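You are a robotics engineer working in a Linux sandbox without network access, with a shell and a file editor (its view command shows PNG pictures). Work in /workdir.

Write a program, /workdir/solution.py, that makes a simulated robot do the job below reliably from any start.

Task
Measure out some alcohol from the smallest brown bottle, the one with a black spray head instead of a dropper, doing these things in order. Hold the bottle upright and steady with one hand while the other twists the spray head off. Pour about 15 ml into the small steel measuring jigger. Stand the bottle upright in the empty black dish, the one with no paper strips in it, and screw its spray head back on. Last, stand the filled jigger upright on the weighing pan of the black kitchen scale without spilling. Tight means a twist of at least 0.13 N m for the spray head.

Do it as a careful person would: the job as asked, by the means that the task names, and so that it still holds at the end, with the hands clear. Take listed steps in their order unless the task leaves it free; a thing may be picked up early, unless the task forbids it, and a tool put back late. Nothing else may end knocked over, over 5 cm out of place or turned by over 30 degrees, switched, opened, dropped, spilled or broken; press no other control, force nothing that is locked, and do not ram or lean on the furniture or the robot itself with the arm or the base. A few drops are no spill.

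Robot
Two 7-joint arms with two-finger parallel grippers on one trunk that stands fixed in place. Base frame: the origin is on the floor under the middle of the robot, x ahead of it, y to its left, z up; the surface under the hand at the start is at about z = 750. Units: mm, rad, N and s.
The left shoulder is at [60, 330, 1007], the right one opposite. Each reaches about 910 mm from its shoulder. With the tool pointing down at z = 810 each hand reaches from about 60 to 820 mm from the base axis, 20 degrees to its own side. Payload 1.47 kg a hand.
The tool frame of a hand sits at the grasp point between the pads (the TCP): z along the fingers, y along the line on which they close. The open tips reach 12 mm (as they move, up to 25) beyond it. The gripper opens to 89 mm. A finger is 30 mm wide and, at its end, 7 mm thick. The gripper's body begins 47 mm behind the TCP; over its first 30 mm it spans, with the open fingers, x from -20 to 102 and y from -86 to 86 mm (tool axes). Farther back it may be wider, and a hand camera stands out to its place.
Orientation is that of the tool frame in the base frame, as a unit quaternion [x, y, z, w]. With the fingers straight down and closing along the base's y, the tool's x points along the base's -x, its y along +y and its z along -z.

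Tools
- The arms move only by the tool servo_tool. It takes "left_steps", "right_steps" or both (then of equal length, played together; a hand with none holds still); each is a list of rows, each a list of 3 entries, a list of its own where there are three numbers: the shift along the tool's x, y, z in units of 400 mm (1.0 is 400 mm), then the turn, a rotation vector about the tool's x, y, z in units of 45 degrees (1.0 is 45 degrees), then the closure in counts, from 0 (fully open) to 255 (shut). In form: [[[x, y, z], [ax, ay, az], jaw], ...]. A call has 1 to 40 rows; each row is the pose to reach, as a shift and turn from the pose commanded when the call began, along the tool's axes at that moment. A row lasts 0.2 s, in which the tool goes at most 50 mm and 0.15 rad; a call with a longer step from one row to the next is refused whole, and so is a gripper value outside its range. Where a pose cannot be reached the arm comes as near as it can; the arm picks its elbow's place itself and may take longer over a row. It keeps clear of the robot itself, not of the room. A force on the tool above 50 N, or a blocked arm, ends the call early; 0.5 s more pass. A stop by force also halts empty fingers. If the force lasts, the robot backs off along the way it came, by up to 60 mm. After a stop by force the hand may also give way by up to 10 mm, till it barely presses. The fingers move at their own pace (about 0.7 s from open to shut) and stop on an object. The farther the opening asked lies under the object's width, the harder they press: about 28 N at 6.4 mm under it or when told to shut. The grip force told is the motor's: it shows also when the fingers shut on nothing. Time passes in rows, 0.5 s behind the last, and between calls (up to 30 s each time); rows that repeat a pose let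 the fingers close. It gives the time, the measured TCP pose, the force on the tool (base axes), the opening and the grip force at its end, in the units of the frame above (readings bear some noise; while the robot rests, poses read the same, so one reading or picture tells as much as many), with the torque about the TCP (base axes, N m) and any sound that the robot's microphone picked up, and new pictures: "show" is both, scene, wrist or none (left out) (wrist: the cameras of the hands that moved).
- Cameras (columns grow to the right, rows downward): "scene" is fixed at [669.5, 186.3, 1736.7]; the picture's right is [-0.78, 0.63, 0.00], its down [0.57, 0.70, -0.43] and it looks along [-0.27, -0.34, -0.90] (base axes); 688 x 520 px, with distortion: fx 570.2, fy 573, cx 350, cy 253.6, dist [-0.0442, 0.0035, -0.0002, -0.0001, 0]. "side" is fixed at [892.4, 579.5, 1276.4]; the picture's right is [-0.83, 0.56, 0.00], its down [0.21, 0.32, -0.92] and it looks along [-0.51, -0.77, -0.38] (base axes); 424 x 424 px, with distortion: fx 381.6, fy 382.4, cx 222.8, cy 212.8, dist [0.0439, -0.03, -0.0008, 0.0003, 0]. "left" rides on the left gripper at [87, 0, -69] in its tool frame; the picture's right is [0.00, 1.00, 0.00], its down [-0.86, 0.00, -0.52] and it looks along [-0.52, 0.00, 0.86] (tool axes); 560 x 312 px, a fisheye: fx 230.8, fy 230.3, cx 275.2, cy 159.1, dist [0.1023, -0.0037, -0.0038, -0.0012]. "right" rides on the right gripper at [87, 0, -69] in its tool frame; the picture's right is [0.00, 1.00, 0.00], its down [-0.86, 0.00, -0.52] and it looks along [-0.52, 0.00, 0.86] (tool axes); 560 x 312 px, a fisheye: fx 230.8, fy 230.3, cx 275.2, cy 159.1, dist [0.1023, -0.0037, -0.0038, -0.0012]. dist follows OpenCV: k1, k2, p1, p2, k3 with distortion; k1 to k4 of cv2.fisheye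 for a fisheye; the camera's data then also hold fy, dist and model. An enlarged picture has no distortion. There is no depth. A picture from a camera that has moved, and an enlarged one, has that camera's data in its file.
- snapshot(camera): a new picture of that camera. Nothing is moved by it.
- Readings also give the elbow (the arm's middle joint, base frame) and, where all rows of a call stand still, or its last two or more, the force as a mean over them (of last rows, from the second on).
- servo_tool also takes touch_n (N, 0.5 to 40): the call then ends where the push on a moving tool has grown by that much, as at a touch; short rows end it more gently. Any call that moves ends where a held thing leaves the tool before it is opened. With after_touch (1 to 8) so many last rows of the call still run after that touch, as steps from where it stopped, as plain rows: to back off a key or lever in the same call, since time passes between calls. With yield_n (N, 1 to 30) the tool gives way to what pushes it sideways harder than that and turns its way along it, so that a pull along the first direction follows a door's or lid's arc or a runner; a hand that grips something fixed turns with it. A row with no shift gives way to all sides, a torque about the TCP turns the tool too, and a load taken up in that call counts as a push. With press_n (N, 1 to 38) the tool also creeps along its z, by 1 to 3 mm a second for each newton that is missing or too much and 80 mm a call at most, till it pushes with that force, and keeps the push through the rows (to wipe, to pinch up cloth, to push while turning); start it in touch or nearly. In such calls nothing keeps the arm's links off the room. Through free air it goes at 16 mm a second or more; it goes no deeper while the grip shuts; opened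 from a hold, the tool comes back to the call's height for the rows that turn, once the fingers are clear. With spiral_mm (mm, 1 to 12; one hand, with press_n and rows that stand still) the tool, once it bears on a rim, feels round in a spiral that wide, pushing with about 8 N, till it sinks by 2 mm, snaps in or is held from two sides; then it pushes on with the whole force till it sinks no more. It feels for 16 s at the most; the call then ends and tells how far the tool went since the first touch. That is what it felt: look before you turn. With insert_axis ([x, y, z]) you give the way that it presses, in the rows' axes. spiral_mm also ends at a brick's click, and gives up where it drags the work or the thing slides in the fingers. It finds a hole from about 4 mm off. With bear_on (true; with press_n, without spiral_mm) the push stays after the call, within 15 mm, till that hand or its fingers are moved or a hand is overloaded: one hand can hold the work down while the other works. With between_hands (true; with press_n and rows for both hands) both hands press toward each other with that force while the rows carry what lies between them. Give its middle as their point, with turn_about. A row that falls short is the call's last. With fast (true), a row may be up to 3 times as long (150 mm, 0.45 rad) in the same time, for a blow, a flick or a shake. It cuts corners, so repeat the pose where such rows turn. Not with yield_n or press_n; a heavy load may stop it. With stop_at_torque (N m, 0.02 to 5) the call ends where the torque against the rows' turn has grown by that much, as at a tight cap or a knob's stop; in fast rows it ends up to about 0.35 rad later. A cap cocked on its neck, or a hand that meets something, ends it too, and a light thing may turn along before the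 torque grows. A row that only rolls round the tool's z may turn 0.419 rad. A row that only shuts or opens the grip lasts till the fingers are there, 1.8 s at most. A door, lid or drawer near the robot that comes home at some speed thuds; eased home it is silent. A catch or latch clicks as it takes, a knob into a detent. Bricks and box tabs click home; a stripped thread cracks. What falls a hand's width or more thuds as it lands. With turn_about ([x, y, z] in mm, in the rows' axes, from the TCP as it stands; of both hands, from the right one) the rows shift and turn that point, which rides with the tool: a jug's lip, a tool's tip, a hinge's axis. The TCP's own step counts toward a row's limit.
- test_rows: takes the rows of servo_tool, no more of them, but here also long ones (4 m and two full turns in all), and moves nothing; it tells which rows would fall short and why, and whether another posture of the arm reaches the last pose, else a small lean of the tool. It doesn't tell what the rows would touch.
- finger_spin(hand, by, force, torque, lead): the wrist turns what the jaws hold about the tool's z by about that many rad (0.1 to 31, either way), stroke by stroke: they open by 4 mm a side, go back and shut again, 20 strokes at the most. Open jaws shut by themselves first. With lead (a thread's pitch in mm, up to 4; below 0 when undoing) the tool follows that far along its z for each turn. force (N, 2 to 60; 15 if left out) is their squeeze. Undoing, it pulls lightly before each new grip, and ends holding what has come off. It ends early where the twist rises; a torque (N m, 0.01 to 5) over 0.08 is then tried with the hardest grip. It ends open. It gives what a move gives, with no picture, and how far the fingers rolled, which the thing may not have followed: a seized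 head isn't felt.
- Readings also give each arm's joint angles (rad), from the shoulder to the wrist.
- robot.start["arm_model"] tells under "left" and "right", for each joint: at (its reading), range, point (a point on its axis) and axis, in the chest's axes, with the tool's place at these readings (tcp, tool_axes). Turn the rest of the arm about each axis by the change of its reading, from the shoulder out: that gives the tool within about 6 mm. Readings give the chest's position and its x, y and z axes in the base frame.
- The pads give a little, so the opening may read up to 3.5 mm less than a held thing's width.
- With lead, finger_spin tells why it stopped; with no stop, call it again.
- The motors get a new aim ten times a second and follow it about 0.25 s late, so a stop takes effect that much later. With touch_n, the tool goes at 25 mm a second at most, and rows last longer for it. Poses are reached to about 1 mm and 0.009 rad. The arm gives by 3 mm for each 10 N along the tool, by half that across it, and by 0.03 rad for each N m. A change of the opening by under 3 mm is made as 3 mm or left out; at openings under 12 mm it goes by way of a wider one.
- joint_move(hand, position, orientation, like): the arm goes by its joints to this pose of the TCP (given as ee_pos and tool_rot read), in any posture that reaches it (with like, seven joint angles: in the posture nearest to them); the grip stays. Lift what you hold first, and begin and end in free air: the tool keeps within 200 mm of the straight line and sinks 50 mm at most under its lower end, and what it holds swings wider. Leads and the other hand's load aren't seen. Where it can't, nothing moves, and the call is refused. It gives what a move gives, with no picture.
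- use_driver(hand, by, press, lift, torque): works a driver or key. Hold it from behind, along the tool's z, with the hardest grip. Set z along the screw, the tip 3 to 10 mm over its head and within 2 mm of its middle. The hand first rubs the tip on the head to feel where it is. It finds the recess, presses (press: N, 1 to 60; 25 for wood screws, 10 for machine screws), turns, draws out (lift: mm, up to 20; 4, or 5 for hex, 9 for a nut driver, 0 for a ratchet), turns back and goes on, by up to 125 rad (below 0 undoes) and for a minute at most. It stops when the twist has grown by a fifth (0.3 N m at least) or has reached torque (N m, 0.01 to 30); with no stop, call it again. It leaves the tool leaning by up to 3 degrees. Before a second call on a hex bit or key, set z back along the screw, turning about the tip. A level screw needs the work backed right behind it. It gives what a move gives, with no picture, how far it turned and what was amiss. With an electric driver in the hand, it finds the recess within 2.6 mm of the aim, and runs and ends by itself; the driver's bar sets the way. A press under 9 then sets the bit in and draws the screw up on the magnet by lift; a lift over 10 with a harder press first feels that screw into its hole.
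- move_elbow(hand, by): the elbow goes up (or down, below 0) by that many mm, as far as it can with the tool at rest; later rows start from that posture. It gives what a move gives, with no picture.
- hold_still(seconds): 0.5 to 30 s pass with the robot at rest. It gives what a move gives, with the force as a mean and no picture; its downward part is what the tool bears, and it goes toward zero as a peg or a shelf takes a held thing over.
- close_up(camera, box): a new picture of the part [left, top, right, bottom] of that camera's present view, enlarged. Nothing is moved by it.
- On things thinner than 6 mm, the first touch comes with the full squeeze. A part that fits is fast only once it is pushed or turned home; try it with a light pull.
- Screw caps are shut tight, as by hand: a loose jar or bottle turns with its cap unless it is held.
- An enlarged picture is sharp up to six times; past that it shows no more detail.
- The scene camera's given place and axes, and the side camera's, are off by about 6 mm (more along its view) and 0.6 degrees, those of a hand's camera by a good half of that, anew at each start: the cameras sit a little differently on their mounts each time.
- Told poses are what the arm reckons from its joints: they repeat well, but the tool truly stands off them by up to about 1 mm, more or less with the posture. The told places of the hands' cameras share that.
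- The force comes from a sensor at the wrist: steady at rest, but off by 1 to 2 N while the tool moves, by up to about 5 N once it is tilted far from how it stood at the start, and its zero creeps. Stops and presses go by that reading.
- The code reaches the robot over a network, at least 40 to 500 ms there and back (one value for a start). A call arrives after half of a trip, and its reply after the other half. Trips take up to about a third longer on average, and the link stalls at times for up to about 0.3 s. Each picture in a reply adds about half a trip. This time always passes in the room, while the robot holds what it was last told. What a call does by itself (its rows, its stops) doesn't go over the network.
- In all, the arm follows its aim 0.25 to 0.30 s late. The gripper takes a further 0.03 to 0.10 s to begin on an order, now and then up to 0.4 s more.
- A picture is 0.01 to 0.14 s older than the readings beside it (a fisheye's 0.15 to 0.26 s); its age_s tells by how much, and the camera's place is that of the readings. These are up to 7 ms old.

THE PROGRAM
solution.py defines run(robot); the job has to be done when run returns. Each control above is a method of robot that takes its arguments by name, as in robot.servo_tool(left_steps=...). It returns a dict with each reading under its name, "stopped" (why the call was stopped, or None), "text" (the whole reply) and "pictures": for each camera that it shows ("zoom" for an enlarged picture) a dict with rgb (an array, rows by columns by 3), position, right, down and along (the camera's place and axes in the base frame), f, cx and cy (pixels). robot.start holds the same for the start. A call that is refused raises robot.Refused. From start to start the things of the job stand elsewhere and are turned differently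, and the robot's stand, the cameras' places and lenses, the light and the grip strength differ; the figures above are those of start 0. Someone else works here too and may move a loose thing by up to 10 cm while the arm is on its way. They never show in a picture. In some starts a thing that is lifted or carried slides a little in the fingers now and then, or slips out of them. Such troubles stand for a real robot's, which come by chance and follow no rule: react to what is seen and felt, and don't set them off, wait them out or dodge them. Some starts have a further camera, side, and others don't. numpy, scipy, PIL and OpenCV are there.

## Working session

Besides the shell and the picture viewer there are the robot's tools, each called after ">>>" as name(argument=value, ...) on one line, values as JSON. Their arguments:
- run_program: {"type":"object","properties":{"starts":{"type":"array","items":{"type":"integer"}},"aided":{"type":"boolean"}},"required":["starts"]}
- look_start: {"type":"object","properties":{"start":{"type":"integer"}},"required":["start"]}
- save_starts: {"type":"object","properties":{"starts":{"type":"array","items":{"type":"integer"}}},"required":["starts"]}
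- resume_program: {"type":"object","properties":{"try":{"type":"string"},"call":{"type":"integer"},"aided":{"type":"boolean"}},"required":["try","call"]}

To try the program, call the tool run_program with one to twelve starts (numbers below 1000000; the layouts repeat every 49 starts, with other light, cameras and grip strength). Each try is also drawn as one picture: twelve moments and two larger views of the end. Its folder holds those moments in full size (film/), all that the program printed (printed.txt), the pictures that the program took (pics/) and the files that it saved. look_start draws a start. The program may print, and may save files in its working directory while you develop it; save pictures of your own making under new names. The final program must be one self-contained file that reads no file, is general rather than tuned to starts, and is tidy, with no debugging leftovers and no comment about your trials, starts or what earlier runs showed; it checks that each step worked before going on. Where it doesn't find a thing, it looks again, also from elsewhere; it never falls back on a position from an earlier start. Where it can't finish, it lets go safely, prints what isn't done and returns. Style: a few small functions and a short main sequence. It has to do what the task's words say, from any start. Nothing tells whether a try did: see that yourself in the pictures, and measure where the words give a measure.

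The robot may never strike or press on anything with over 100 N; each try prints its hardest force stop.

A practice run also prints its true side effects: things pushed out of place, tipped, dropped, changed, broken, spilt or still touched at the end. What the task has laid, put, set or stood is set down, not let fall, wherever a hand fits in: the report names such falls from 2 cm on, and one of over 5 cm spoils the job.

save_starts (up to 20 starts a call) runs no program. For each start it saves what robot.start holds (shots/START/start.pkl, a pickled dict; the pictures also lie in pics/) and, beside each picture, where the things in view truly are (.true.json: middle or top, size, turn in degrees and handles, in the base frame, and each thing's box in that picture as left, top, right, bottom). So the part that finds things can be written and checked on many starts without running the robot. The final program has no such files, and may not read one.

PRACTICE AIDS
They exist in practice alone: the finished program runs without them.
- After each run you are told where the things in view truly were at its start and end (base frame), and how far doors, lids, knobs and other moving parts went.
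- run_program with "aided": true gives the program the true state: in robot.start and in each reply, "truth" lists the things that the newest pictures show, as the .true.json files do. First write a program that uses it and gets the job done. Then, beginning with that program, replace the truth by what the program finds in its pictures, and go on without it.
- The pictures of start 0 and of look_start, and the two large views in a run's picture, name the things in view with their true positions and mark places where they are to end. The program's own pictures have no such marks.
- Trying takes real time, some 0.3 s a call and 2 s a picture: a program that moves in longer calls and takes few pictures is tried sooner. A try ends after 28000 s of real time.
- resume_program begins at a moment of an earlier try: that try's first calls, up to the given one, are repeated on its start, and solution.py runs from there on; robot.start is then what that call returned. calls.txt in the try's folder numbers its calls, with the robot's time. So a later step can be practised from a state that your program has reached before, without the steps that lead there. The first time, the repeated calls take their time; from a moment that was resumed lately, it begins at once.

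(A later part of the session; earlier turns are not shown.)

```bash
cd /workdir; cat src/d_arm.py
```

```text
# ---------------------------------------------------------------- one arm

class Arm:
    def __init__(self, robot, side, readings):
        self.robot, self.side, self.readings, self.jaw, self.shunned = robot, side, readings, 0, []
        self.sign, self.chain = (1 if side == 'left' else -1), Chain(robot.start, side)
        self.home = np.array([400, 520 * self.sign, 1100, -40 * self.sign, 65])
        self.first = View(robot.start['pictures'][side])
        self.mount = (self.first.eye - self.read('ee_pos')) @ self.tool(), self.first.axes @ self.tool()
        self.trust, self.mount_error = 0, np.zeros(3)
        self.calibrate(self.first.picture)

    def read(self, name):
        return np.array(self.readings[f'{self.side}_{name}'])

    def tool(self):
        return Rotation.from_quat(self.read('tool_rot')).as_matrix()

    def pose(self, heading=0):
        """The present pose, its heading told as near as may be to the given one."""
        tool = self.tool()
        turned, pitch = np.degrees([np.arctan2(tool[0, 1], -tool[1, 1]), np.arctan2(-tool[2, 2], tool[2, 0])])
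        return np.array([*self.read('ee_pos'), heading + (turned - heading + 180) % 360 - 180, pitch])

    def bearing(self, place):
        x, y = place[:2] - self.chain.points[0, :2]
        return np.degrees(np.arctan2(y, x))

    def call(self, name, **arguments):
        """Make a call that moves the arm; tells what stopped it."""
        try:
            self.readings.update(getattr(self.robot, name)(**arguments))
        except self.robot.Refused as reason:
            raise Unreachable(f'the {self.side} arm cannot make a move: {reason}') from None
        stopped = self.readings['stopped'] or ''
        if LOSS in stopped and f'{self.side} hand' in stopped:
            raise Slipped(f'the {self.side} hand lost what it held')
        return stopped

    def move(self, *keys, step=40, turn=8, slack=6, **feel):
        """Servo through the poses. With a `feel` option, tells whether that stopped the move."""
        goal = np.asarray(keys[-1])
        way, stopped = np.array(trace([self.pose(keys[0][3]), *keys], step, turn) + [goal]), ''
        while len(way) and not stopped:
            tcp, tool, done = self.read('ee_pos'), self.tool(), 40 if len(way) <= 40 else 30
            turns = Rotation.from_matrix(tool.T @ frame(way[:done])).as_rotvec(degrees=True) / 45
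            rows = [[a, b, self.jaw] for a, b in zip(((way[:done, :3] - tcp) @ tool / 400).tolist(), turns.tolist())]
            stopped = self.call('servo_tool', **{f'{self.side}_steps': rows}, **feel)
            if LOSS in stopped:  # that of the other hand, so this one goes on
                stopped, done = '', np.abs(way - self.pose(way[0, 3])).sum(1).argmin()
            way = way[done:]
        if not feel and np.abs(self.pose(goal[3]) - goal).max() > slack:
            raise Failed(f'the {self.side} hand could not go where it should')
        return bool(stopped)

    def shift(self, offset, **options):
        return self.move(self.pose() + [*offset, 0, 0], **options)

    def stay(self, **feel):
        if LOSS in self.call('servo_tool', **{f'{self.side}_steps': [[[0, 0, 0], [0, 0, 0], self.jaw]] * 2}, **feel):
            self.stay(**feel)

    def grip(self, opening):
        self.jaw = float(np.clip(255 * (1 - opening / 88.8), 0, 255))
        self.stay()

    def loaded(self):
        return self.jaw == 255 and self.read('opening') > 8

    def holds(self, grip):
        return self.loaded() and abs(self.read('opening') - GRIP[grip].width) < 3

    def plan(self, keys, obstacles=(), extra=0, free=True):
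        """Cost, number and first posture of the best path; keys is a list of key poses, one row for each path.

        Unless `free`, the arm has to servo there from its present posture.
        """
        keys, now = np.array(keys), self.read('joint angles')
        if free:
            angles = self.chain.postures(keys[0], now)
        else:
            angles, keys = np.tile(now, (keys.shape[1], 1)), [np.array([self.pose(k[3]) for k in keys[0]]), *keys]
        swerve = self.chain.forward((angles + now) / 2)[0] - (keys[0][:, :3] + self.read('ee_pos')) / 2
        effort = 0.03 * np.linalg.norm(angles - now, axis=1) + (swerve ** 2).sum(1) / 400 ** 2
        costs = self.chain.cost(keys, angles, obstacles) + extra + effort
        for posture in self.shunned:
            costs += 3 * (np.abs(angles - posture).max(1) < 0.6)
        return costs.min(), costs.argmin(), angles[costs.argmin()]

    def swing(self, tcp, tool, angles, splits=2):
        """Go by the joints; where the robot finds no way, as for a flip of the wrist, by the posture halfway."""
        try:
            with suppress(Slipped):  # whoever needs the load checks for it
                self.call('joint_move', hand=self.side, position=tcp.tolist(), like=angles.tolist(),
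                          orientation=Rotation.from_matrix(tool).as_quat().tolist())
        except Unreachable:
            halfway = (angles + self.read('joint angles')) / 2
            middle, axes, *_ = self.chain.forward(halfway[None])
            if not splits or middle[0, 2] < TABLE + 220:
                raise
            self.swing(middle[0], axes[0], halfway, splits - 1)
            self.swing(tcp, tool, angles, splits - 1)

    def enter(self, pose, angles):
        """Go to a pose in a given posture; tells whether that worked. If not, the next plan shuns the posture."""
        with suppress(Unreachable):
            self.swing(pose[:3], frame(pose), angles)
        there = np.abs(self.pose(pose[3]) - pose).max() < 6
        self.shunned = [] if there else [*self.shunned, angles]
        return there

    def travel(self, *keys):
        """Go to the first pose, in a posture from which the servo gets on through the others."""
        for _ in range(5):
            cost, _, angles = self.plan(np.repeat(np.array(keys, float)[:, None], 150, 1))
            if np.isfinite(cost) and self.enter(np.array(keys[0], float), angles):
                return
        raise Unreachable(f'the {self.side} arm finds no way')

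    def park(self):
        if np.abs(self.pose() - self.home).max() > 6:
            self.travel(self.home)

    def overlook(self, point):
        """The view, above the fingers, from over a point of the table; None out of reach. A load is kept as it is."""
        loaded = self.loaded()
        heading, extra = scatter(self.bearing(point), 80, 6, 300)
        pitch = np.full(300, self.pose()[4]) if loaded else np.linspace(45, 80, 300)
        back = np.interp(pitch, [15, 45, 80], [330, 175, 20])[:, None]
        poses = np.c_[[*point, TABLE + 230] - back * pointing(heading, 0), heading, pitch]
        cost, best, angles = self.plan([poses], extra=extra, free=not loaded)
        if np.isinf(cost) or not (loaded or self.enter(poses[best], angles)):
            return None
        if loaded:
            self.move(poses[best], step=25, slack=np.inf)
        view = self.look()
        view.rgb = view.rgb[:200]
        return view

    def calibrate(self, picture):
        """Find how the camera truly sits on the hand from where it sees the open fingertips."""
        tcp = self.read('ee_pos')
        score, seen = fit(against(finger_outline(self.tool()), GREY), View(picture), tcp, [12, 12, 12], [1.5, 0.6, 0.2])
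        if score > self.trust:
            self.trust, self.mount_error = score, (tcp - seen) @ self.tool()

    def look(self):
        picture = self.robot.snapshot(camera=self.side)['pictures'][self.side]
        if self.trust < 0.7 and self.jaw == 0:
            self.calibrate(picture)
        return View(picture, self.tool() @ self.mount_error)

    def zoom(self, point, radius):
        """Enlarged view of a ball round a point."""
        local = (point - self.read('ee_pos')) @ self.tool() - self.mount_error - self.mount[0]
        middle = np.array(self.first.project(self.first.eye + self.mount[1] @ local @ self.first.axes))
        half = int(np.clip(self.first.picture['f'] * radius / np.linalg.norm(local), 40, 150))
        row, column = np.clip(middle, half, np.array(self.first.rgb.shape[:2]) - half).astype(int).tolist()
        reply = self.robot.close_up(camera=self.side, box=[column - half, row - half, column + half, row + half])
        return View(reply['pictures']['zoom'], self.tool() @ self.mount_error)
```

```bash
cd /workdir; head -c 29000 src/f_job.py
```

```text
# ---------------------------------------------------------------- taking and setting down

PROBES = [np.array([*(far * pointing(turn, 0)), 0]) for far, count in ((0, 1), (3.5, 6), (7, 9))
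          for turn in np.arange(count) * 360 / count]


def put_paths(scene, arm, grip, onto):
    """Trial paths that set a held thing down, and their costs."""
    place = scene.stand(onto)
    heading, cost = scatter(arm.bearing(place), 90, 1)
    keys = [grasp(grip, place, heading, CARRY), *approach(grip, place, heading)[::-1]]
    if isinstance(onto, str):
        keys.insert(0, viewpoint(grip, place, heading))
    return keys, cost + scene.clutter(place, heading) / 2


def plan_grasp(scene, grip, place, arms, onward):
    """Cost, arm, heading and posture of the grasp that best suits the paths which onward(arm) gives."""
    plans, half_turns = [], np.random.default_rng(2).integers(-2, 3, 2000)
    for arm in arms:
        middle, spread = {'fallen': (place[3] + 180 * half_turns, 25),
                          'raise': (place[3] + 360 * (half_turns // 2), 3)}.get(grip.split()[0], (arm.bearing(place), 60))
        heading, cost = scatter(middle, spread, 3)
        keys, more = onward(arm)
        cost, best, angles = arm.plan([*approach(grip, place, heading), grasp(grip, place, heading, CARRY), *keys],
                                      scene.obstacles(GRIP[grip].thing), cost + more + scene.clutter(place, heading))
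        plans.append((cost, arm, heading[best], angles))
    note('plan', grip, place, [(c, a.side, h) for c, a, h, _ in plans])
    return min(plans, key=lambda plan: plan[0], default=(np.inf, None, 0, None))


def take(scene, grip, arms, onward):
    """Grasp a thing, looking at it on the way in. Gives the arm that holds it, or None if it has to be tried anew."""
    kind = GRIP[grip].thing
    planned = scene.places[kind]
    cost, arm, heading, angles = plan_grasp(scene, grip, planned, arms, onward)
    if np.isinf(cost):
        raise Unreachable(f'cannot reach the {kind}')
    high, near, _ = approach(grip, planned, heading)
    scene.other(arm).park()
    if not arm.enter(high, angles):
        return None
    seen = scene.sight(arm, kind)
    if seen:
        arm.move(near)
        seen = scene.sight(arm, kind)
    place = scene.places[kind]
    turned = (place[3] - planned[3] + 180) % 360 - 180
    if seen and distance(place, planned) < 25 and abs(turned) < 15:
        arm.grip(GRIP[grip].opening)
        arm.move(grasp(grip, place, heading + turned, 20, 60), grasp(grip, place, heading + turned), step=20)
        arm.grip(0)
        if arm.holds(grip):
            return arm
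        arm.grip(90)
        arm.move(near, step=20)
    arm.move(high)
    if not seen:
        scene.search(arm, kind, place)


def bring(scene, arm, kind, target, paths):
    """Carry a thing to the start of the best of paths(), and look at the target; gives that path's heading."""
    for _ in range(3):
        keys, extra = paths()
        starts = np.array([arm.pose(key[3] + way) for key, way in zip(keys[0], [-180, 180] * 400)])  # either way round
        cost, best, _ = arm.plan([starts, *(key[:800] for key in keys)], scene.obstacles(kind), extra[:800], free=False)
        note('bring', kind, cost, keys[0][best], starts[best, 3])
        if np.isinf(cost):
            raise Failed(f'no way to bring the {kind} where it should go')
        arm.move(starts[best], keys[0][best], step=25, turn=5, slack=60)
        if not isinstance(target, str) or scene.sight(arm, target):
            return keys[0][best, 3]
        scene.search(arm, target, scene.places[target])
    raise Failed(f'cannot keep the {target} in sight')


def lower(arm, grip, place, heading, *keys):
    """Lower the held thing till it bears; gives how far above its due place that is. It may have slid in the hand."""
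    if not arm.move(*keys, grasp(grip, place, heading, -15), step=2, touch_n=3):
        raise Failed(f'the {GRIP[grip].thing} did not come to bear')
    return arm.pose()[2] - grasp(grip, place, heading)[2]


def thread_tube(arm, grip, place, heading):
    """Lower the dip tube into the neck, till the collar bears. Its tip is bent aside, so it may take a few tries."""
    up = 100
    for offset in PROBES:
        arm.move(grasp(grip, place + offset, heading, up + 12), step=15)
        up = lower(arm, grip, place, heading, grasp(grip, place + offset, heading, 50), grasp(grip, place, heading, 30))
        if up < 45:
            return up
        arm.shift(UP * 12)
    raise Failed('the dip tube does not go into the bottle')


def set_down(scene, arm, grip, onto):
    """Bring the held thing to where it is to go and stand it there."""
    kind = GRIP[grip].thing
    heading = bring(scene, arm, kind, onto, lambda: put_paths(scene, arm, grip, onto))
    place = scene.stand(onto)
    arm.move(grasp(grip, place, heading, CARRY), step=25)
    if grip == 'head':
        thread_tube(arm, grip, place, heading)
    else:
        arm.move(grasp(grip, place, heading, 45), step=15)
        if lower(arm, grip, place, heading) > 6:
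            lower(arm, grip, place, heading)
        scene.places[kind] = place
    return place


def let_go(scene, arm, grip, place):
    """Open the hand and draw back; tells whether the thing is then seen where it was put."""
    high, near, _ = approach(grip, place, arm.pose()[3])
    arm.grip(GRIP[grip].opening)
    arm.move(near, step=20)
    arm.grip(90)
    seen = grip == 'head' or scene.sight(arm, grip)
    arm.move(high)
    return seen


def draw_back(arm):
    """Open the hand and get it clear of what may be next to it."""
    pose = arm.pose()
    arm.grip(60)
    arm.move(pose + [*(30 * UP - 70 * pointing(*pose[3:])), 0, 0], [*pose[:2], TABLE + 260, *pose[3:]], step=20)
    arm.grip(90)


def carry(scene, kind, onto):
    """Take a thing and stand it elsewhere. One that has fallen is raised on the way, or first fetched nearer."""
    def take_for(grip, held, target):
        return take(scene, grip, scene.arms, lambda arm: put_paths(scene, arm, held, target)), held, target

    for _ in range(12):
        try:
            arm, held, target = take_for(kind if kind in scene.places else 'raise ' + kind, kind, onto)
        except Unreachable:
            if kind in scene.places:
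                raise
            arm, held, target = take_for('fallen ' + kind, 'fallen ' + kind, scene.free_spots('fallen ' + kind)[0])
        if not arm:
            continue
        for form in (kind, 'fallen ' + kind):
            scene.places.pop(form, None)
        try:
            arm.shift(UP * CARRY, step=8)
            place = set_down(scene, arm, held, target)
        except Slipped:
            draw_back(arm)
            scene.search(arm, held, arm.pose())
            continue
        if not let_go(scene, arm, held, place):
            scene.search(arm, held, place)
        elif held == kind:
            return arm
    raise Failed(f'could not carry the {kind}')


# ---------------------------------------------------------------- the steps of the job

def twist_path(place, heading):
    return [grasp('twist', place, heading + turn, up) for turn, up in ((0, 150), (STROKE, 0), (-STROKE, 0), (0, 150))]


def holders(scene, *places):
    """The hands that may hold the bottle at these places, because the other hand reaches its head."""
    return [scene.other(arm) for arm in scene.arms
            if all(np.isfinite(arm.plan(twist_path(place, scatter(arm.bearing(place), 180, 4, 200)[0]))[0])
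                   for place in places)]


def pour_paths(scene, arm):
    """Trial paths that pour into the jigger and go on to the dish, and their costs."""
    jigger = scene.places['jigger']
    heading, cost = scatter(arm.bearing(jigger), 60, 5)
    keys, more = put_paths(scene, arm, 'bottle', 'dish')
    tilts = [pouring(jigger, heading, tilt) for tilt in (0, 45, 75, 105, 75, 45, 0)]
    return [viewpoint('bottle', jigger, heading), *tilts, *keys], cost + more


def lay_out(scene):
    """Bring the jigger and the shut bottle to where both hands can work on them."""
    def carry_bottle():
        spots = scene.free_spots('bottle')
        costs = [plan_grasp(scene, 'bottle', spot, holders(scene, spot, scene.stand('dish')),
                            lambda arm: pour_paths(scene, arm))[0] + 0.15 * rank for rank, spot in enumerate(spots)]
        carry(scene, 'bottle', spots[np.argmin(costs)])

    try:
        carry(scene, 'jigger', scene.free_spots('jigger')[0])
    except Unreachable:  # the bottle may be in the way
        carry_bottle()
        carry(scene, 'jigger', scene.free_spots('jigger')[0])
    else:
        carry_bottle()


def hold_bottle(scene, arms):
    for _ in range(4):
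        if 'bottle' not in scene.places:
            raise Failed('the bottle has fallen over')
        holder = take(scene, 'bottle', arms, lambda arm: pour_paths(scene, arm))
        if holder:
            return holder
    raise Failed('could not take hold of the bottle')


def grip_head(twister, place, heading, up):
    """Grip the spray head from above where it sits on the bottle; tells whether it is there."""
    twister.grip(40)
    twister.move(grasp('twist', place, heading, 40), step=15)
    twister.move(grasp('twist', place, heading, up), step=4, touch_n=8)
    twister.grip(0)
    return twister.holds('twist')


def roll(twister, place, heading, up, **feel):
    """Turn the hand about its own axis, wherever that has settled, to this heading and height."""
    return twister.move(grasp('twist', [*twister.pose()[:2], place[2]], heading, up), **feel)


def next_stroke(twister, place, heading, up):
    twister.grip(32)
    roll(twister, place, heading, up)
    twister.grip(0)
    if not twister.holds('twist'):
        raise Failed('lost the grip on the spray head')


def unscrew(scene, holder):
    """Twist the spray head till it gives to a light pull, lift it out and wait with it at the side."""
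    twister, heading, place = scene.other(holder), holder.pose()[3], scene.places['bottle']
    twister.travel(*twist_path(place, heading))
    if not grip_head(twister, place, heading - STROKE, 0):
        raise Failed('missed the spray head')
    for stroke in range(1, 13):
        try:
            roll(twister, place, heading + STROKE, 0.7 * stroke)
            if stroke > 4:
                before = twister.pose()[2]
                twister.shift(UP * 12, step=1.5, touch_n=3)
                if twister.pose()[2] > before + 4:
                    twister.move(grasp('twist', place, heading, 30), grasp('twist', place, heading, 150), step=10)
                    break
            next_stroke(twister, place, heading - STROKE, 0.7 * stroke)
        except Slipped:
            if not grip_head(twister, place, heading - STROKE, 4):
                draw_back(twister)
                break
    else:
        raise Failed('the spray head does not come off')
    twister.park()


def has_slid(holder):
    """Tells whether the open bottle's neck is seen lower in the hand than it should be."""
    due, tcp = grasp('bottle', np.zeros(3), 0), holder.read('ee_pos')
    turn = frame(due) @ holder.tool().T
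    view = holder.zoom(tcp + (70 * UP - due[:3]) @ turn, 35)
    view.eye, view.axes = due[:3] + turn @ (view.eye - tcp), view.axes @ turn.T
    score, foot = fit(NECK, view, -18 * UP, [0, 2, 22], [1, 0.3])
    note('slid', score, foot, pictures=[view])
    return score > 0.5 and foot[2] < -6


def pour(scene, holder):
    """Tilt the bottle little by little over the jigger, till the level in it is right.

    Tells whether it did; it does not begin if the bottle has slid in the hand or the jigger is gone.
    """
    heading = bring(scene, holder, 'bottle', 'jigger', lambda: pour_paths(scene, holder))
    holder.move(pouring(scene.places['jigger'] + [*(25 * UP - 35 * pointing(heading, 0)), 0], heading, 45), step=25, turn=5)
    if has_slid(holder) or not scene.sight(holder, 'jigger'):
        holder.move(viewpoint('bottle', scene.places['jigger'], heading), step=25, turn=5)
        return False
    jigger, tilt, volume = scene.places['jigger'], 57, 0
    while volume < 13.5 and tilt < 110:
        tilt += 1 if volume else 2
        holder.move(pouring(jigger, heading, tilt), step=15, turn=2)
        volume = measure(holder, jigger)
        note('pour', tilt, volume)
        if volume > 12.3:  # stop the flow, and see what has run in by then
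            holder.move(pouring(jigger, heading, tilt - 8))
            holder.stay()
            volume = measure(holder, jigger)
            note('pour', tilt - 8, volume)
    holder.move(*(pouring(jigger, heading, back) for back in (60, 45, 0)))
    return True


def decant(scene, holder):
    """Pour from the open bottle and stand it in the dish. One that slides in the hand is stood and taken anew."""
    poured = False
    for _ in range(4):
        spot = scene.places.pop('bottle')
        try:
            holder.shift(UP * CARRY, step=8)
            poured = poured or pour(scene, holder)
            place = set_down(scene, holder, 'bottle', 'dish' if poured else spot)
            if poured:
                return
            let_go(scene, holder, 'bottle', place)
        except Slipped:
            draw_back(holder)
            scene.search(holder, 'bottle', holder.pose())
        hold_bottle(scene, [holder])
    raise Failed('the bottle does not stay in the hand')


def steady(holder, place):
    """Let the bottle settle upright between the fingers, and hold it again."""
    holder.grip(54)
    holder.move(grasp('bottle', place, holder.pose()[3]), step=15)
    holder.grip(0)
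    if not holder.holds('bottle'):
        raise Failed('lost hold of the bottle')


def find_neck(holder, place):
    """The fingers centre the bottle sideways; how deep it lies in them shows only where the neck stands out."""
    view = holder.zoom(place[:3] + UP * 80, 25)
    ahead, aside = np.c_[pointing(holder.pose()[3] + np.array([0, 90]), 0), [0, 0]]
    places = place + grid(0, [4, 1.25], 0.25).reshape(-1, 2) @ [ahead, aside]
    scores = match(NECK, [view], places, 0.5)
    note('neck', 'bottle', scores.max(), places[scores.argmax()], place, pictures=[view])
    return places[scores.argmax()] if scores.max() > 0.6 else place


def seat_collar(twister, place, heading):
    """Feel round the neck's rim; tells whether the collar sank onto the thread."""
    seat = grasp('twist', place, heading, 6)[2]
    for offset in PROBES[1:7:2]:
        rim = twister.pose()[2]
        if rim > seat:
            twister.stay(press_n=5, spiral_mm=3)
        if twister.pose()[2] < max(rim - 5, seat):
            return True
        twister.shift(UP * 8)
        twister.move(grasp('twist', place + offset, heading, 22), step=5)
        lower(twister, 'twist', place + offset, heading)
    return False


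def tighten(twister, place, heading):
    """Screw the seated head on; tells whether it got tight."""
    turned = 0
    for _ in range(12):
        up = twister.pose()[2] - grasp('twist', place, heading)[2]
        tight = roll(twister, place, heading - STROKE, up - 0.5, turn=4, stop_at_torque=0.3)
        turned += heading + STROKE - twister.pose(heading)[3]
        note('turned', turned, tight)
        if tight and turned > 200:
            return True
        if tight:  # too soon, so it is cocked and has to be backed off
            next_stroke(twister, place, heading - STROKE, 1.5)
            roll(twister, place, heading + STROKE, 1.5)
        else:
            next_stroke(twister, place, heading + STROKE, 1.5)
    return False


def fetch_head(scene, holder, place):
    """Leave the bottle for a while, pick up the fallen spray head and put it on the neck."""
    twister, poses = scene.other(holder), approach('bottle', place, holder.pose()[3])
    let_go(scene, holder, 'bottle', place)
    holder.park()
    scene.places['bottle'] = place
    scene.search(twister, 'head', (place[:2] + twister.home[:2]) / 2)
    carry(scene, 'head', place)
    twister.park()
    holder.travel(*poses)
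    holder.move(poses[1])


def close_bottle(scene, holder):
    """Screw the spray head back on the bottle and leave that standing."""
    twister, heading = scene.other(holder), holder.pose()[3]
    steady(holder, scene.places['bottle'])
    place = find_neck(holder, scene.places['bottle'])
    for _ in range(4):
        twister.travel(*twist_path(place, heading))
        held = tight = False
        with suppress(Slipped):
            if twister.loaded():
                held = thread_tube(twister, 'twist', place, heading + STROKE) < 15 and twister.holds('twist')
        held = held or grip_head(twister, place, heading + STROKE, 3)
        with suppress(Slipped):
            tight = held and seat_collar(twister, place, heading + STROKE) and tighten(twister, place, heading)
        twister.grip(45)
        twister.move(grasp('twist', place, twister.pose()[3], 150))
        twister.grip(90)
        twister.park()
        if tight:
            note('in dish', let_go(scene, holder, 'bottle', place))
            return
        if not held:
            fetch_head(scene, holder, place)
        steady(holder, place)
    raise Failed('the spray head does not get tight')


def weigh(scene):
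    """Stand the jigger on the scale, and check what is in it."""
    arm = carry(scene, 'jigger', 'scale')
    volume = measure(arm, scene.places['jigger'])
    note('final', volume)
    if abs(volume - 15) > 3:
        raise Failed(f'the jigger holds about {volume:.0f} ml')


def give_up(scene, arm):
    """Set down what the hand holds, if it can be on a free spot, and get clear."""
    for grip in ('bottle', 'jigger'):
        with suppress(Failed):
            if arm.holds(grip) and arm.pose()[2] > TABLE + 70:
                arm.shift(UP * 40)
                set_down(scene, arm, grip, scene.free_spots(grip)[0])
    with suppress(Failed):
        if arm.loaded():
            arm.shift(UP * (TABLE - arm.pose()[2]), step=4, touch_n=3)
    with suppress(Failed):
        draw_back(arm)
        arm.park()


def run(robot):
    scene = Scene(robot)
    undone = ['twisting the spray head off', 'pouring and standing the bottle in the dish', 'screwing the spray head on',
              'standing 15 ml on the scale']
    try:
        scene.survey()
        lay_out(scene)
        holder = hold_bottle(scene, holders(scene, scene.places['bottle'], scene.stand('dish')))
        for step in (unscrew, decant, close_bottle):
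            step(scene, holder)
            undone.pop(0)
        weigh(scene)
        for arm in scene.arms:
            arm.park()
    except Failed as reason:
        note('FAILED', str(reason))
        print(f'Not done: {"; ".join(undone)} ({reason}).')
        for arm in sorted(scene.arms, key=lambda arm: -arm.pose()[2]):
            give_up(scene, arm)
```

```bash
cd /workdir; cat src/c_vision.py src/e_scene.py
```

```text
# ---------------------------------------------------------------- seeing

GREY, BLUE, SALMON = np.array([[1 / 3] * 3, [0, 0, 1], [4, -3.5, 0]])


class View:
    """A picture together with the camera that took it."""

    def __init__(self, picture, shift=0):
        self.picture, self.rgb = picture, picture['rgb'].astype(np.float32)
        self.eye = np.array(picture['position']) + shift
        self.axes = np.array([picture['right'], picture['down'], picture['along']])

    def project(self, points):
        lens = self.picture
        x, y, z = np.moveaxis((points - self.eye) @ self.axes.T, -1, 0)
        off = np.hypot(x, y) + 1e-9
        angle = np.minimum(np.arctan2(off, z), 1.5)
        fisheye = lens.get('model') == 'fisheye'
        scale = (angle * np.polyval([*lens['dist'][::-1], 1], angle ** 2) if fisheye else np.tan(angle)) / off
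        return lens['cy'] + lens.get('fy', lens['f']) * scale * y, lens['cx'] + lens['f'] * scale * x

    def sample(self, image, points):
        """The image's values where the points appear; NaN outside the picture."""
        return ndimage.map_coordinates(image, self.project(points), order=1, cval=np.nan)

    def contrast(self, points, normals, gap, tint):
        """From -1 to 1: how much more of the tint there is `gap` mm along each normal than against it."""
        rays = points - self.eye
        far = np.linalg.norm(rays, axis=-1, keepdims=True)
        seen = (normals ** 2).sum(-1, keepdims=True) - ((normals * rays).sum(-1, keepdims=True) / far) ** 2
        across = gap * normals / np.sqrt(np.maximum(seen, 0.1))
        blur = max(0.5, 0.4 * gap * self.picture['f'] / np.median(far))
        tone = np.log(cv2.GaussianBlur(self.rgb, (0, 0), blur) + 20) @ tint
        return np.tanh((self.sample(tone, points + across) - self.sample(tone, points - across)) / 0.6)


def round_outline(walls, rims):
    """Outline of a round thing, as points and outward normals for given places and a given eye.

    Walls are (z, r, z, r, samples). Rims are (z, r, from, to, samples), in degrees from the side that faces
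    an eye above them.
    """
    z, r, slope = np.vstack([np.linspace((z0, r0, (r1 - r0) / (z1 - z0)), (z1, r1, (r1 - r0) / (z1 - z0)), 2 * n + 1)[1::2]
                             for z0, r0, z1, r1, n in walls] + [np.zeros((0, 3))]).T
    rim_z, rim_r, rim_angle = np.vstack([np.linspace((h, size, a0), (h, size, a1), n)
                                         for h, size, a0, a1, n in rims] + [np.zeros((0, 3))]).T

    def outline(places, eye):
        x, y, height = (eye - places[:, :3]).T[..., None]
        graze = np.degrees(np.arccos(np.clip((r + slope * (height - z)) / np.hypot(x, y), -1, 1)))
        angles = np.hstack([graze, -graze, rim_angle + 180 * (height < rim_z)])
        out = pointing(np.degrees(np.arctan2(y, x)) + angles, 0)
        points = places[:, None, :3] + out * np.r_[r, r, rim_r][:, None] + UP * np.r_[z, z, rim_z][:, None]
        return points, out - UP * np.r_[slope, slope, 0.5 * np.cos(np.radians(rim_angle))][:, None]
    return outline


def fallen(outline, radius, middle):
    """Outline of a round thing on its side, its top toward the yaw; its place is `middle` mm along it."""
    def on_side(places, eye):
        axes = frame(np.c_[places, np.zeros(len(places))])
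        foot = places[:, None, :3] + UP * radius - middle * axes[:, None, :, 2]
        points, normals = outline(0 * places, ((eye - foot) @ axes)[:, 0])
        return foot + points @ axes.transpose(0, 2, 1), normals @ axes.transpose(0, 2, 1)
    return on_side


def scale_outline(places, eye):
    side, along = np.repeat([0, 90, 180, 270], 5), np.tile(np.linspace(-0.8, 0.8, 5), 4)[:, None]
    out, reach = pointing(places[:, 3:] + side, 0), np.where(side % 180, 85, 110)[:, None]
    points = places[:, None, :3] + out * reach + np.cross(UP, out) * along * (195 - reach)
    points[..., 2] += np.where(((eye - points) * out).sum(-1) > 0, 4, 18)
    return points, out


def finger_outline(tool):
    """Outline of the wide open fingertips of a hand with these axes."""
    edges = [((-14.3, 44.7, -24), (-14.3, 44.7, 6), (0, -1, 0)), ((-10, 44.3, 9.8), (12, 44.3, 9.8), (0, -1, 0)),
             ((15.7, 47, 9.3), (15.7, 50.5, 9.3), (0, 0, 1)), ((15.7, 51.2, -6), (15.7, 51.2, 8), (0, 1, 0))]
    finger = np.vstack([np.linspace((start, out), (end, out), 5) for start, end, out in edges])
    points, normals = (np.vstack([finger, finger * [1, -1, 1]]) @ tool.T).transpose(1, 0, 2)
    return lambda places, eye: (places[:, None, :3] + points, normals)


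def against(outline, tint=BLUE):
    """The pattern of a thing with this outline that has less of the tint than what lies round it."""
    return lambda view, places, gap: view.contrast(*outline(places, view.eye), gap, tint)


def fallen_jigger(view, places, gap):
    """The steel mirrors the table, but for a grey band on top; its very edge may be lighter or darker."""
    band, edge = (fallen(round_outline([(0, 19.7 * part, 32, 12.5 * part, 3), (32, 12.5 * part, 85, 19.7 * part, 5)],
                                       [(0, 19.7, -50, 50, 3), (85, 19.7, 130, 230, 3)]), 19.7, 36) for part in (0.72, 1))
    return np.hstack([against(band, SALMON)(view, places, max(gap, 2)), abs(against(edge, 2 * BLUE)(view, places, gap))])


def fallen_head(view, places, gap):
    """Black where its shadow is only dark, and with the white dip tube behind it."""
    tube = fallen(round_outline([(36, 2, 62, 2, 3)], []), 10, 76)
    return np.hstack([against(fallen(HEAD, 10.5, 76), (SALMON + BLUE) / 2)(view, places, gap), against(tube, -BLUE)(view, places, 2)])


BOTTLE = round_outline([(3, 18.6, 56, 18.6, 5), (70, 11, 82, 11, 1), (94, 6.9, 110, 6.9, 2)],
                       [(1, 18, -60, 60, 5), (112.5, 6.7, 130, 230, 3), (57, 18, 105, 125, 2), (57, 18, 235, 255, 2)])
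JIGGER = round_outline([(0, 19.7, 32, 12.5, 1), (32, 12.5, 70, 17.6, 1)], [(0, 19.7, -40, 40, 3), (85, 19.3, 0, 330, 12)])
HEAD = round_outline([(66, 10.7, 82, 10.7, 3), (94, 6.9, 112, 6.9, 3)], [(66, 10.7, -50, 50, 3), (112.5, 6.7, 140, 220, 2)])
DISH = round_outline([(5, 49, 30, 51.5, 1)], [(30, 51.5, 90, 270, 9), (2, 48, -50, 50, 5)])
DISH_RIM = against(round_outline([], [(28, 53.5, 60, 300, 13), (2, 48, -50, 50, 3)]), SALMON)
NECK = against(round_outline([], [(80, 9, 105, 255, 21)]), GREY)
RIM = against(round_outline([], [(85, 19.0, -130, 130, 24)]))
# a thing's size, its pattern from afar and from near by, the steps of the search, how far either way
# the search turns it from afar and from near by, and the match that proves it
Shape = namedtuple('Shape', 'radius height rough fine steps turns proof')
SHAPE = {'bottle': Shape(19, 110, against(BOTTLE), against(BOTTLE), (4, 2, 0.8), (0, 0), 0.4),
         'jigger': Shape(20, 85, against(JIGGER), RIM, (4, 0.7, 0.3), (0, 0), 0.46),
         'dish': Shape(53, 30, against(DISH), DISH_RIM, (6, 3, 1.2), (0, 0), 0.35),
         'scale': Shape(140, 18, against(scale_outline), against(scale_outline), (12, 6, 2.4), (90, 18), 0.4),
         'fallen bottle': Shape(70, 37, *[against(fallen(BOTTLE, 18.3, 40))] * 2, (6, 3, 1.2), (180, 180), 0.45),
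         'fallen jigger': Shape(52, 40, fallen_jigger, fallen_jigger, (6, 3, 1.2), (180, 180), 0.57),
         'fallen head': Shape(40, 22, against(fallen(HEAD, 10.5, 76)), fallen_head, (4, 2, 0.8), (180, 180), 0.48)}


def grid(middle, reach, step):
    spans = [np.arange(-(size // step), size // step + 1) * step for size in reach]
    return middle + np.stack(np.meshgrid(*spans, indexing='ij'), -1)


def match(pattern, views, places, step):
    """How well a thing with this pattern explains the pictures (1 at best), for each place of a grid."""
    scores = []
    for part in np.array_split(places.reshape(-1, places.shape[-1]), 1 + places.size // 40000):
        marks = [pattern(view, part, max(0.8 * step, 0.5)) for view in views]
        scores.append(np.nansum(marks, (0, 2)) / np.maximum(np.isfinite(marks).sum((0, 2)), marks[0].shape[1]))
    return np.concatenate(scores).reshape(places.shape[:-1])


def fit(pattern, view, place, reach, steps):
    """Search round a place on ever finer grids; gives the best match and its place."""
    for step in steps:
        places = grid(place, reach, step).reshape(-1, len(place))
        scores = match(pattern, [view], places, step)
        place, reach = places[scores.argmax()], np.sign(reach) * 2 * step
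    return scores.max(), place


def strips(views, dish):
    """The share of a dish's inside that is white in every view; a highlight shows in only some."""
    inside = grid(np.zeros(3), [42, 42, 0], 3).reshape(-1, 3)
    inside = dish[:3] + inside[np.linalg.norm(inside, axis=1) < 42] + 20 * UP
    greys = [view.sample(view.rgb.min(2), inside) for view in views]
    return min([np.mean(grey > 130) for grey in greys if np.isfinite(grey).all()], default=1)


def candidates(kind, views, middle, reach):
    """Match, kind and place of the likeliest few places for a thing round about the middle."""
    shape = SHAPE[kind]
    places = grid(np.array([*middle[:2], TABLE, 0]), [*reach, 0, shape.turns[0]], shape.steps[0])
    scores = match(shape.rough, views, places, shape.steps[0])
    around = ndimage.maximum_filter(scores.max(3, keepdims=True), 40 // shape.steps[0] + 5)
    peaks = (scores == around) & (scores > 0.75 * shape.proof)
    best = np.argsort(-scores[peaks])[:6]
    note('rough', kind, *[(score, place[[0, 1, 3]]) for score, place in zip(scores[peaks][best], places[peaks][best])], pictures=views)
    return [(scores[peaks][number] / shape.proof, kind, places[peaks][number]) for number in best]


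def cup_radius(height):
    return 11.7 + (height - 30) * 7.5 / 55


def measure(arm, jigger):
    """Millilitres in the jigger: its rim tells where it is, the far edge of the grey surface how full."""
    view = arm.zoom(jigger[:3] + UP * 75, 36)
    _, place = fit(RIM, view, jigger[:3], [5, 5, 5], [0.7, 0.3])
    levels = np.arange(30, 75, 0.5)
    edges = [round_outline([], [(z, cup_radius(z), 125, 235, 23)])(place[None], view.eye) for z in levels]
    marks = -view.contrast(*np.concatenate(edges, 1), 0.5, GREY).mean(1)
    level = levels[marks.argmax()]
    note('level', _, place, level, marks.max(), pictures=[view])
    floor, top = cup_radius(32.5), cup_radius(level)
    return np.pi / 3 * max(level - 32.5, 0) * (floor ** 2 + floor * top + top ** 2) / 1000


# ---------------------------------------------------------------- the table and what stands on it

class Scene:
    CELL = 10
    CELLS = grid(np.array([600, 0, TABLE]), [400, 600, 0], CELL)[:, :, 0]
    LOOKOUTS = [(450, 190, 1100, 0, 75), (540, 190, 1030, 0, 35), (640, 150, 990, -15, 30), (380, 300, 1050, -40, 55)]

    def __init__(self, robot):
        readings = dict(robot.start)
        self.arms = [Arm(robot, 'left', readings), Arm(robot, 'right', readings)]
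        self.places, (self.bare, self.foreign) = {}, np.zeros((2, *self.CELLS.shape[:2]))

    def other(self, arm):
        return self.arms[arm is self.arms[0]]

    def confirm(self, arm, kind, place, proof):
        """Look for a thing about a place in an enlarged picture, and note where it is."""
        shape = SHAPE[kind]
        view = arm.zoom(place[:3] + UP * shape.height / 2, shape.radius + 55)
        score, seen = fit(shape.fine, view, place, [30, 30, 0, shape.turns[1]], shape.steps[1:])
        note('fine', kind, score, seen, pictures=[view])
        there = score > (proof if distance(seen, place) < 15 else shape.proof)
        if there:
            self.places[kind] = seen
        return there

    def sight(self, arm, kind):
        """Tells whether a thing is about where it was; for that, less proof will do."""
        return self.confirm(arm, kind, self.places[kind], 0.7 * SHAPE[kind].proof)

    def spot(self, arms, kinds, views, middle, reach):
        """Tells whether a thing of these kinds is at one of the places where the views seem to show it."""
        found = [candidate for kind in kinds for candidate in candidates(kind, views, middle, reach)]
        for _, kind, place in sorted(found, key=lambda candidate: -candidate[0]):
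            taken = any(distance(place, other) < other[2] for other in self.obstacles(kind))
            if taken or self.at(self.foreign, place[None, :3])[0] or kind == 'dish' and strips(views, place) > 0.03:
                continue
            if self.confirm(min(arms, key=lambda arm: distance(arm.pose(), place)), kind, place, SHAPE[kind].proof):
                return True
        return False

    def survey(self):
        """Find the things of the job, the bare parts of the table and those where other dark things stand."""
        missing, seen = ['scale', 'dish', 'bottle', 'jigger'], []
        for x, y, z, turn, pitch in self.LOOKOUTS:
            for arm in self.arms:
                arm.travel([x, y * arm.sign, z, turn * arm.sign, pitch])
            seen += [arm.look() for arm in self.arms]
            note('lookout', pictures=seen[-2:])
            missing = [kind for kind in missing if not self.spot(self.arms, [kind], seen[-2:], (600, 0), (400, 550))]
            if len(seen) > 2 and not missing:
                return self.chart(seen)
        raise Failed(f'cannot find the {missing[0]}')

    def chart(self, views):
        """Note which cells show the table's colour, taken to be the commonest, and which are dark in every view."""
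        colour = np.log([np.dstack([view.sample(plane, self.CELLS) for plane in cv2.split(view.rgb + 10)]) for view in views])
        hue, light = colour - colour.mean(3, keepdims=True), colour.mean(3)
        lit = light > np.nanmedian(light, (1, 2), keepdims=True) - 0.6
        usual = np.array([np.median(hues[cells], 0) for hues, cells in zip(hue, lit)])[:, None, None]
        self.bare[:] = (lit & (np.linalg.norm(hue - usual, axis=3) < 0.17)).any(0)
        dark = np.isfinite(light).any(0) & ~lit.any(0)
        self.foreign[:] = ndimage.binary_erosion(ndimage.binary_dilation(dark, iterations=5), iterations=4)
        for kind, place in self.places.items():
            self.foreign[np.linalg.norm(self.CELLS - place[:3], axis=2) < SHAPE[kind].radius + 25] = 0

    def search(self, arm, kind, last):
        """Find a thing again, standing or lying, at its last place or ever farther from it."""
        name = kind.split()[-1]
        self.places.pop(kind, None)
        for middle in last[:2] + np.array([(0, 0), (0, -130), (0, 130), (130, 0), (-130, 0), (0, -300), (0, 300)]):
            views = [view for aside in (-70, 70) if (view := arm.overlook(middle + [0, aside]))]
            if views and self.spot([arm], SHAPE.keys() & {name, 'fallen ' + name}, views, middle, (170, 170)):
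                return
        raise Failed(f'cannot find the {name} again')

    def at(self, chart, points):
        return ndimage.map_coordinates(chart, np.moveaxis(points - self.CELLS[0, 0], -1, 0)[:2] / self.CELL, order=0)

    def obstacles(self, but):
        """Upright cylinders (x, y, radius, top) for the known things but one."""
        found = []
        for kind, place in self.places.items():
            radius, height = SHAPE[kind][:2]
            if kind == 'scale':
                ahead, aside = pointing(place[3] + np.array([0, 90]), 0)[:, :2]
                found += [(*place[:2] + a * ahead + b * aside, 48, TABLE + height) for a in (-72, 0, 72) for b in (-47, 47)]
            elif kind != but:
                found.append((*place[:2], radius, place[2] + height))
        return found

    def clutter(self, place, headings):
        """The share of the table that is not bare under a hand that comes in along each heading."""
        back, aside = grid(np.array([-130, 0]), [120, 60], 20).reshape(-1, 2).T[..., None, None]
        under = place[:3] + back * pointing(headings, 0) + aside * pointing(headings + 90, 0)
        return 1 - self.at(self.bare, under).mean(0)

    def stand(self, onto):
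        """Where the foot of a thing goes that is stood in the dish, on the scale's pan or at a given place."""
        if not isinstance(onto, str):
            return onto
        place = self.places[onto]
        return place + [0, 0, 5, 0] if onto == 'dish' else place + [*(15 * pointing(place[3], 0) + 18 * UP), 0]

    def free_spots(self, kind):
        """Roomy bare places for a thing, in easy reach of both hands; the best comes first."""
        room = self.CELL * ndimage.distance_transform_edt(ndimage.binary_closing(self.bare))
        for x, y, radius, _ in self.obstacles(kind):
            room = np.minimum(room, np.linalg.norm(self.CELLS[..., :2] - [x, y], axis=2) - radius - 25)
        merit = np.minimum(room, 85) - 0.15 * np.linalg.norm(self.CELLS[..., :2] - [500, -50], axis=2)
        spots = []
        for _ in range(6):
            spots.append(np.r_[self.CELLS.reshape(-1, 3)[merit.argmax()], 0])
            merit[np.linalg.norm(self.CELLS - spots[-1][:3], axis=2) < 60] = -np.inf
        return spots


def distance(place, other):
    return np.hypot(place[0] - other[0], place[1] - other[1])
```

```bash
cd /workdir; cat src/z_dev.py; cat build.sh exp.sh; cat ev.py lg.py t21.py
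```

```text
# ---------------------------------------------------------------- development only
np.set_printoptions(precision=1, suppress=True, linewidth=200)
LOG = open('log.txt', 'w', buffering=1)
TRUE, SAVED = {}, []
SHORT = {'spray bottle': 'bottle', 'jigger': 'jigger', 'empty dish': 'dish', 'kitchen scale': 'scale', 'spray head': 'head'}


def tidy(x):
    if isinstance(x, (list, tuple)):
        return '(' + ' '.join(tidy(y) for y in x) + ')'
    return f'{x:.2f}' if isinstance(x, (float, np.floating)) else str(x)


def note(*words, pictures=()):
    import pickle
    kind = next((w.split()[-1] for w in words if isinstance(w, str) and w.split()[-1] in TRUE), None)
    if pictures:
        SAVED.append(0)
        pickle.dump((words, dict(TRUE), [(v.picture, v.eye - v.picture['position']) for v in pictures]), open(f'view{len(SAVED):03d}.pkl', 'wb'))
    if words[0] not in ('look', 'lookout'):
        print('#', *map(tidy, words), *(['| true', TRUE[kind]] if kind else []), *([f'v{len(SAVED)}'] if pictures else []), file=LOG)


class Spy:
    def __init__(self, robot):
        self.robot, self.start, self.Refused, self.count = robot, robot.start, robot.Refused, 0
        self.truth(robot.start)

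    def truth(self, reply):
        out = ''
        for t in reply.get('truth', []):
            if t['name'] in SHORT:
                now = [int(v) for v in (*t['centre'][:2], t['foot_top_z'][0], t.get('tilt', 0), t.get('yaw', 0))]
                if TRUE.get(SHORT[t['name']]) != now:
                    out += f" {SHORT[t['name']]}{now}"
                TRUE[SHORT[t['name']]] = now
        return out

    def __getattr__(self, name):
        def call(**k):
            r = getattr(self.robot, name)(**k)
            self.count += 1
            side = k.get('hand') or k.get('camera') or ('left' if 'left_steps' in k else 'right')
            if name in ('snapshot', 'close_up'):
                print(self.count, r.get('t'), side[0], name[:5], self.truth(r), file=LOG)
            else:
                g = lambda key: np.array(r[f'{side}_{key}'])
                R = Rotation.from_quat(g('tool_rot')).as_matrix()
                angles = np.degrees([np.arctan2(R[0, 1], -R[1, 1]), np.arctan2(-R[2, 2], R[2, 0])])
                odd = [key[:60] for key in r if key not in self.start and 'mean' not in key and 'allow' not in key and 'stopped in' not in key and key != 'truth']
                print(self.count, r['t'], side[0], name[:5], np.r_[g('ee_pos'), angles], 'F', g('ft_force'), 'Tz', g('wrist_torque')[2], 'w', g('opening'),
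                      'q', g('joint angles'), (r['stopped'] or '')[:70], *odd, self.truth(r), file=LOG)
            return r
        return call


job = run


def run(robot):
    try:
        job(Spy(robot))
    except Failed as error:
        print('FAILED', error)
        note('FAILED', str(error))
    if 'scale' in TRUE:
        import pickle
        first = robot.start['pictures']['scene']
        row, column = View(first).project(np.array([TRUE['scale'][0] - 40, TRUE['scale'][1], 770.]))
        box = np.clip([column - 65, row - 65, column + 65, row + 65], 0, [first['rgb'].shape[1], first['rgb'].shape[0]] * 2)
        cv2.imwrite('display.png', robot.close_up(camera='scene', box=box.astype(int).tolist())['pictures']['zoom']['rgb'][..., ::-1])
cd /workdir; cat src/[a-z]_*.py > solution.py
cd /workdir; cat src/[a-y]_*.py src/y_exp.txt body.py src/z_dev.py > solution.py
"""events of a run: python ev.py 44 ; also sheets the displays to v/d.png"""
import sys,re,glob,cv2,numpy as np
ims=[]
for d in sorted(glob.glob('/workdir/runs/%03d_*'%int(sys.argv[1])),key=lambda d:int(d.split('start')[1])):
    L=open(d+'/log.txt').read().splitlines(); ev=[]; n=0; pours=[]; turned=''
    for l in L:
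        if l[0]!='#':
            n=l.split()[0]
            if 'held thing left' in l: ev.append(f'{n}:LOSS')
            if 'heard' in l: ev.append(f'{n}:heard')
            if 'stopped in' in l and re.search('50 N|block|short',l): ev.append(f'{n}:'+l.split('stopped in')[1][:50])
        elif l.startswith('# pour'): pours.append(l.split()[2:])
        elif l.startswith('# turned'): turned=l.split()[2]
        elif l.startswith('# slid'):
            z=float(l.split(']')[0].split()[-1]); ev.append(f'slid({l.split()[2]},{z})')
        elif l.startswith(('# final','# FAILED')): ev.append(l[2:].split('|')[0])
        elif l.startswith('# rough') and int(n)>24: ev.append(f'{n}:search '+l.split('(')[0].split('|')[0][8:].strip())
    print(d.split('start')[1],'|',' '.join(ev),'| pour',pours[-1][0] if pours else '',[round(float(p[1]),1) for p in pours[-4:]],'turned',turned)
    im=cv2.imread(d+'/display.png')
    if im is not None:
        im=cv2.resize(im,(250,250),interpolation=cv2.INTER_AREA); cv2.putText(im,d.split('start')[1],(4,20),0,0.7,(255,255,0),2); ims.append(im)
if ims:
    ims+=[ims[0]*0]*(-len(ims)%6); cv2.imwrite('/workdir/v/d.png',np.vstack([np.hstack(ims[i:i+6]) for i in range(0,len(ims),6)]))
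import sys,re,glob
d=sorted(glob.glob('/workdir/runs/%03d_*'%int(sys.argv[1].split('_')[0])+(('t'+sys.argv[1].split('_')[1]) if '_' in sys.argv[1] else '')))[0]
a,b=(int(sys.argv[2]),int(sys.argv[3])) if len(sys.argv)>3 else (0,9999)
n=0
for l in open(d+'/log.txt'):
    if l[0]!='#': n=int(l.split()[0])
    if not a<=n<=b: continue
    l=l.rstrip()
    if 'None' in l[:12] and '[' not in l: continue
    if 'q' not in sys.argv: l=re.sub(r' q \[.*?\]','',l)
    l=re.sub(r'stopped in row \d+ \(\w+ hand\): (.{0,22})[^\[]*?(  |$)',r'STOP \1 ',l)
    print(re.sub(r' +',' ',l).replace('[ ','[').replace(', ',',').replace('servo ',''))
from pv import *
import json,time
import pv
SHORT = {'spray bottle': 'bottle', 'jigger': 'jigger', 'empty dish': 'dish', 'kitchen scale': 'scale'}
def mock(n):
    class R: start=pickle.load(open(f'shots/{n}/start.pkl','rb'))
    scene=Scene(R); scene.bare[:]=1
    for f in glob.glob(f'shots/{n}/pics/*.true.json'):
        j=json.load(open(f)); things=j['things'] if 'things' in j else next(v for v in j.values() if isinstance(v,list))
        for t in things:
            if t['name'] in SHORT: scene.places[SHORT[t['name']]]=np.array([*t['centre'][:2],750,t.get('yaw',0) if 'scale' in t['name'] else 0.])
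    return scene
if __name__=='__main__':
  new=Chain.HAND.copy(); old=new.copy(); old[4]=[0,48,-45,18]; old[5]=[0,-48,-45,18]
  for n in range(19,40):
    scene=mock(n); out=[]
    if len(scene.places)<4: print(n,scene.places.keys()); continue
    for H in (old,new):
        Chain.HAND=H
        c=plan_grasp(scene,'jigger',scene.places['jigger'],scene.arms,lambda arm: put_paths(scene,arm,'jigger',np.array([500,-50,750,0.])))
        out.append('%.2f %s %.0f'%(c[0],c[1].side,c[2]))
    print(n,{k:v[:2] for k,v in scene.places.items()},out,flush=True)
```

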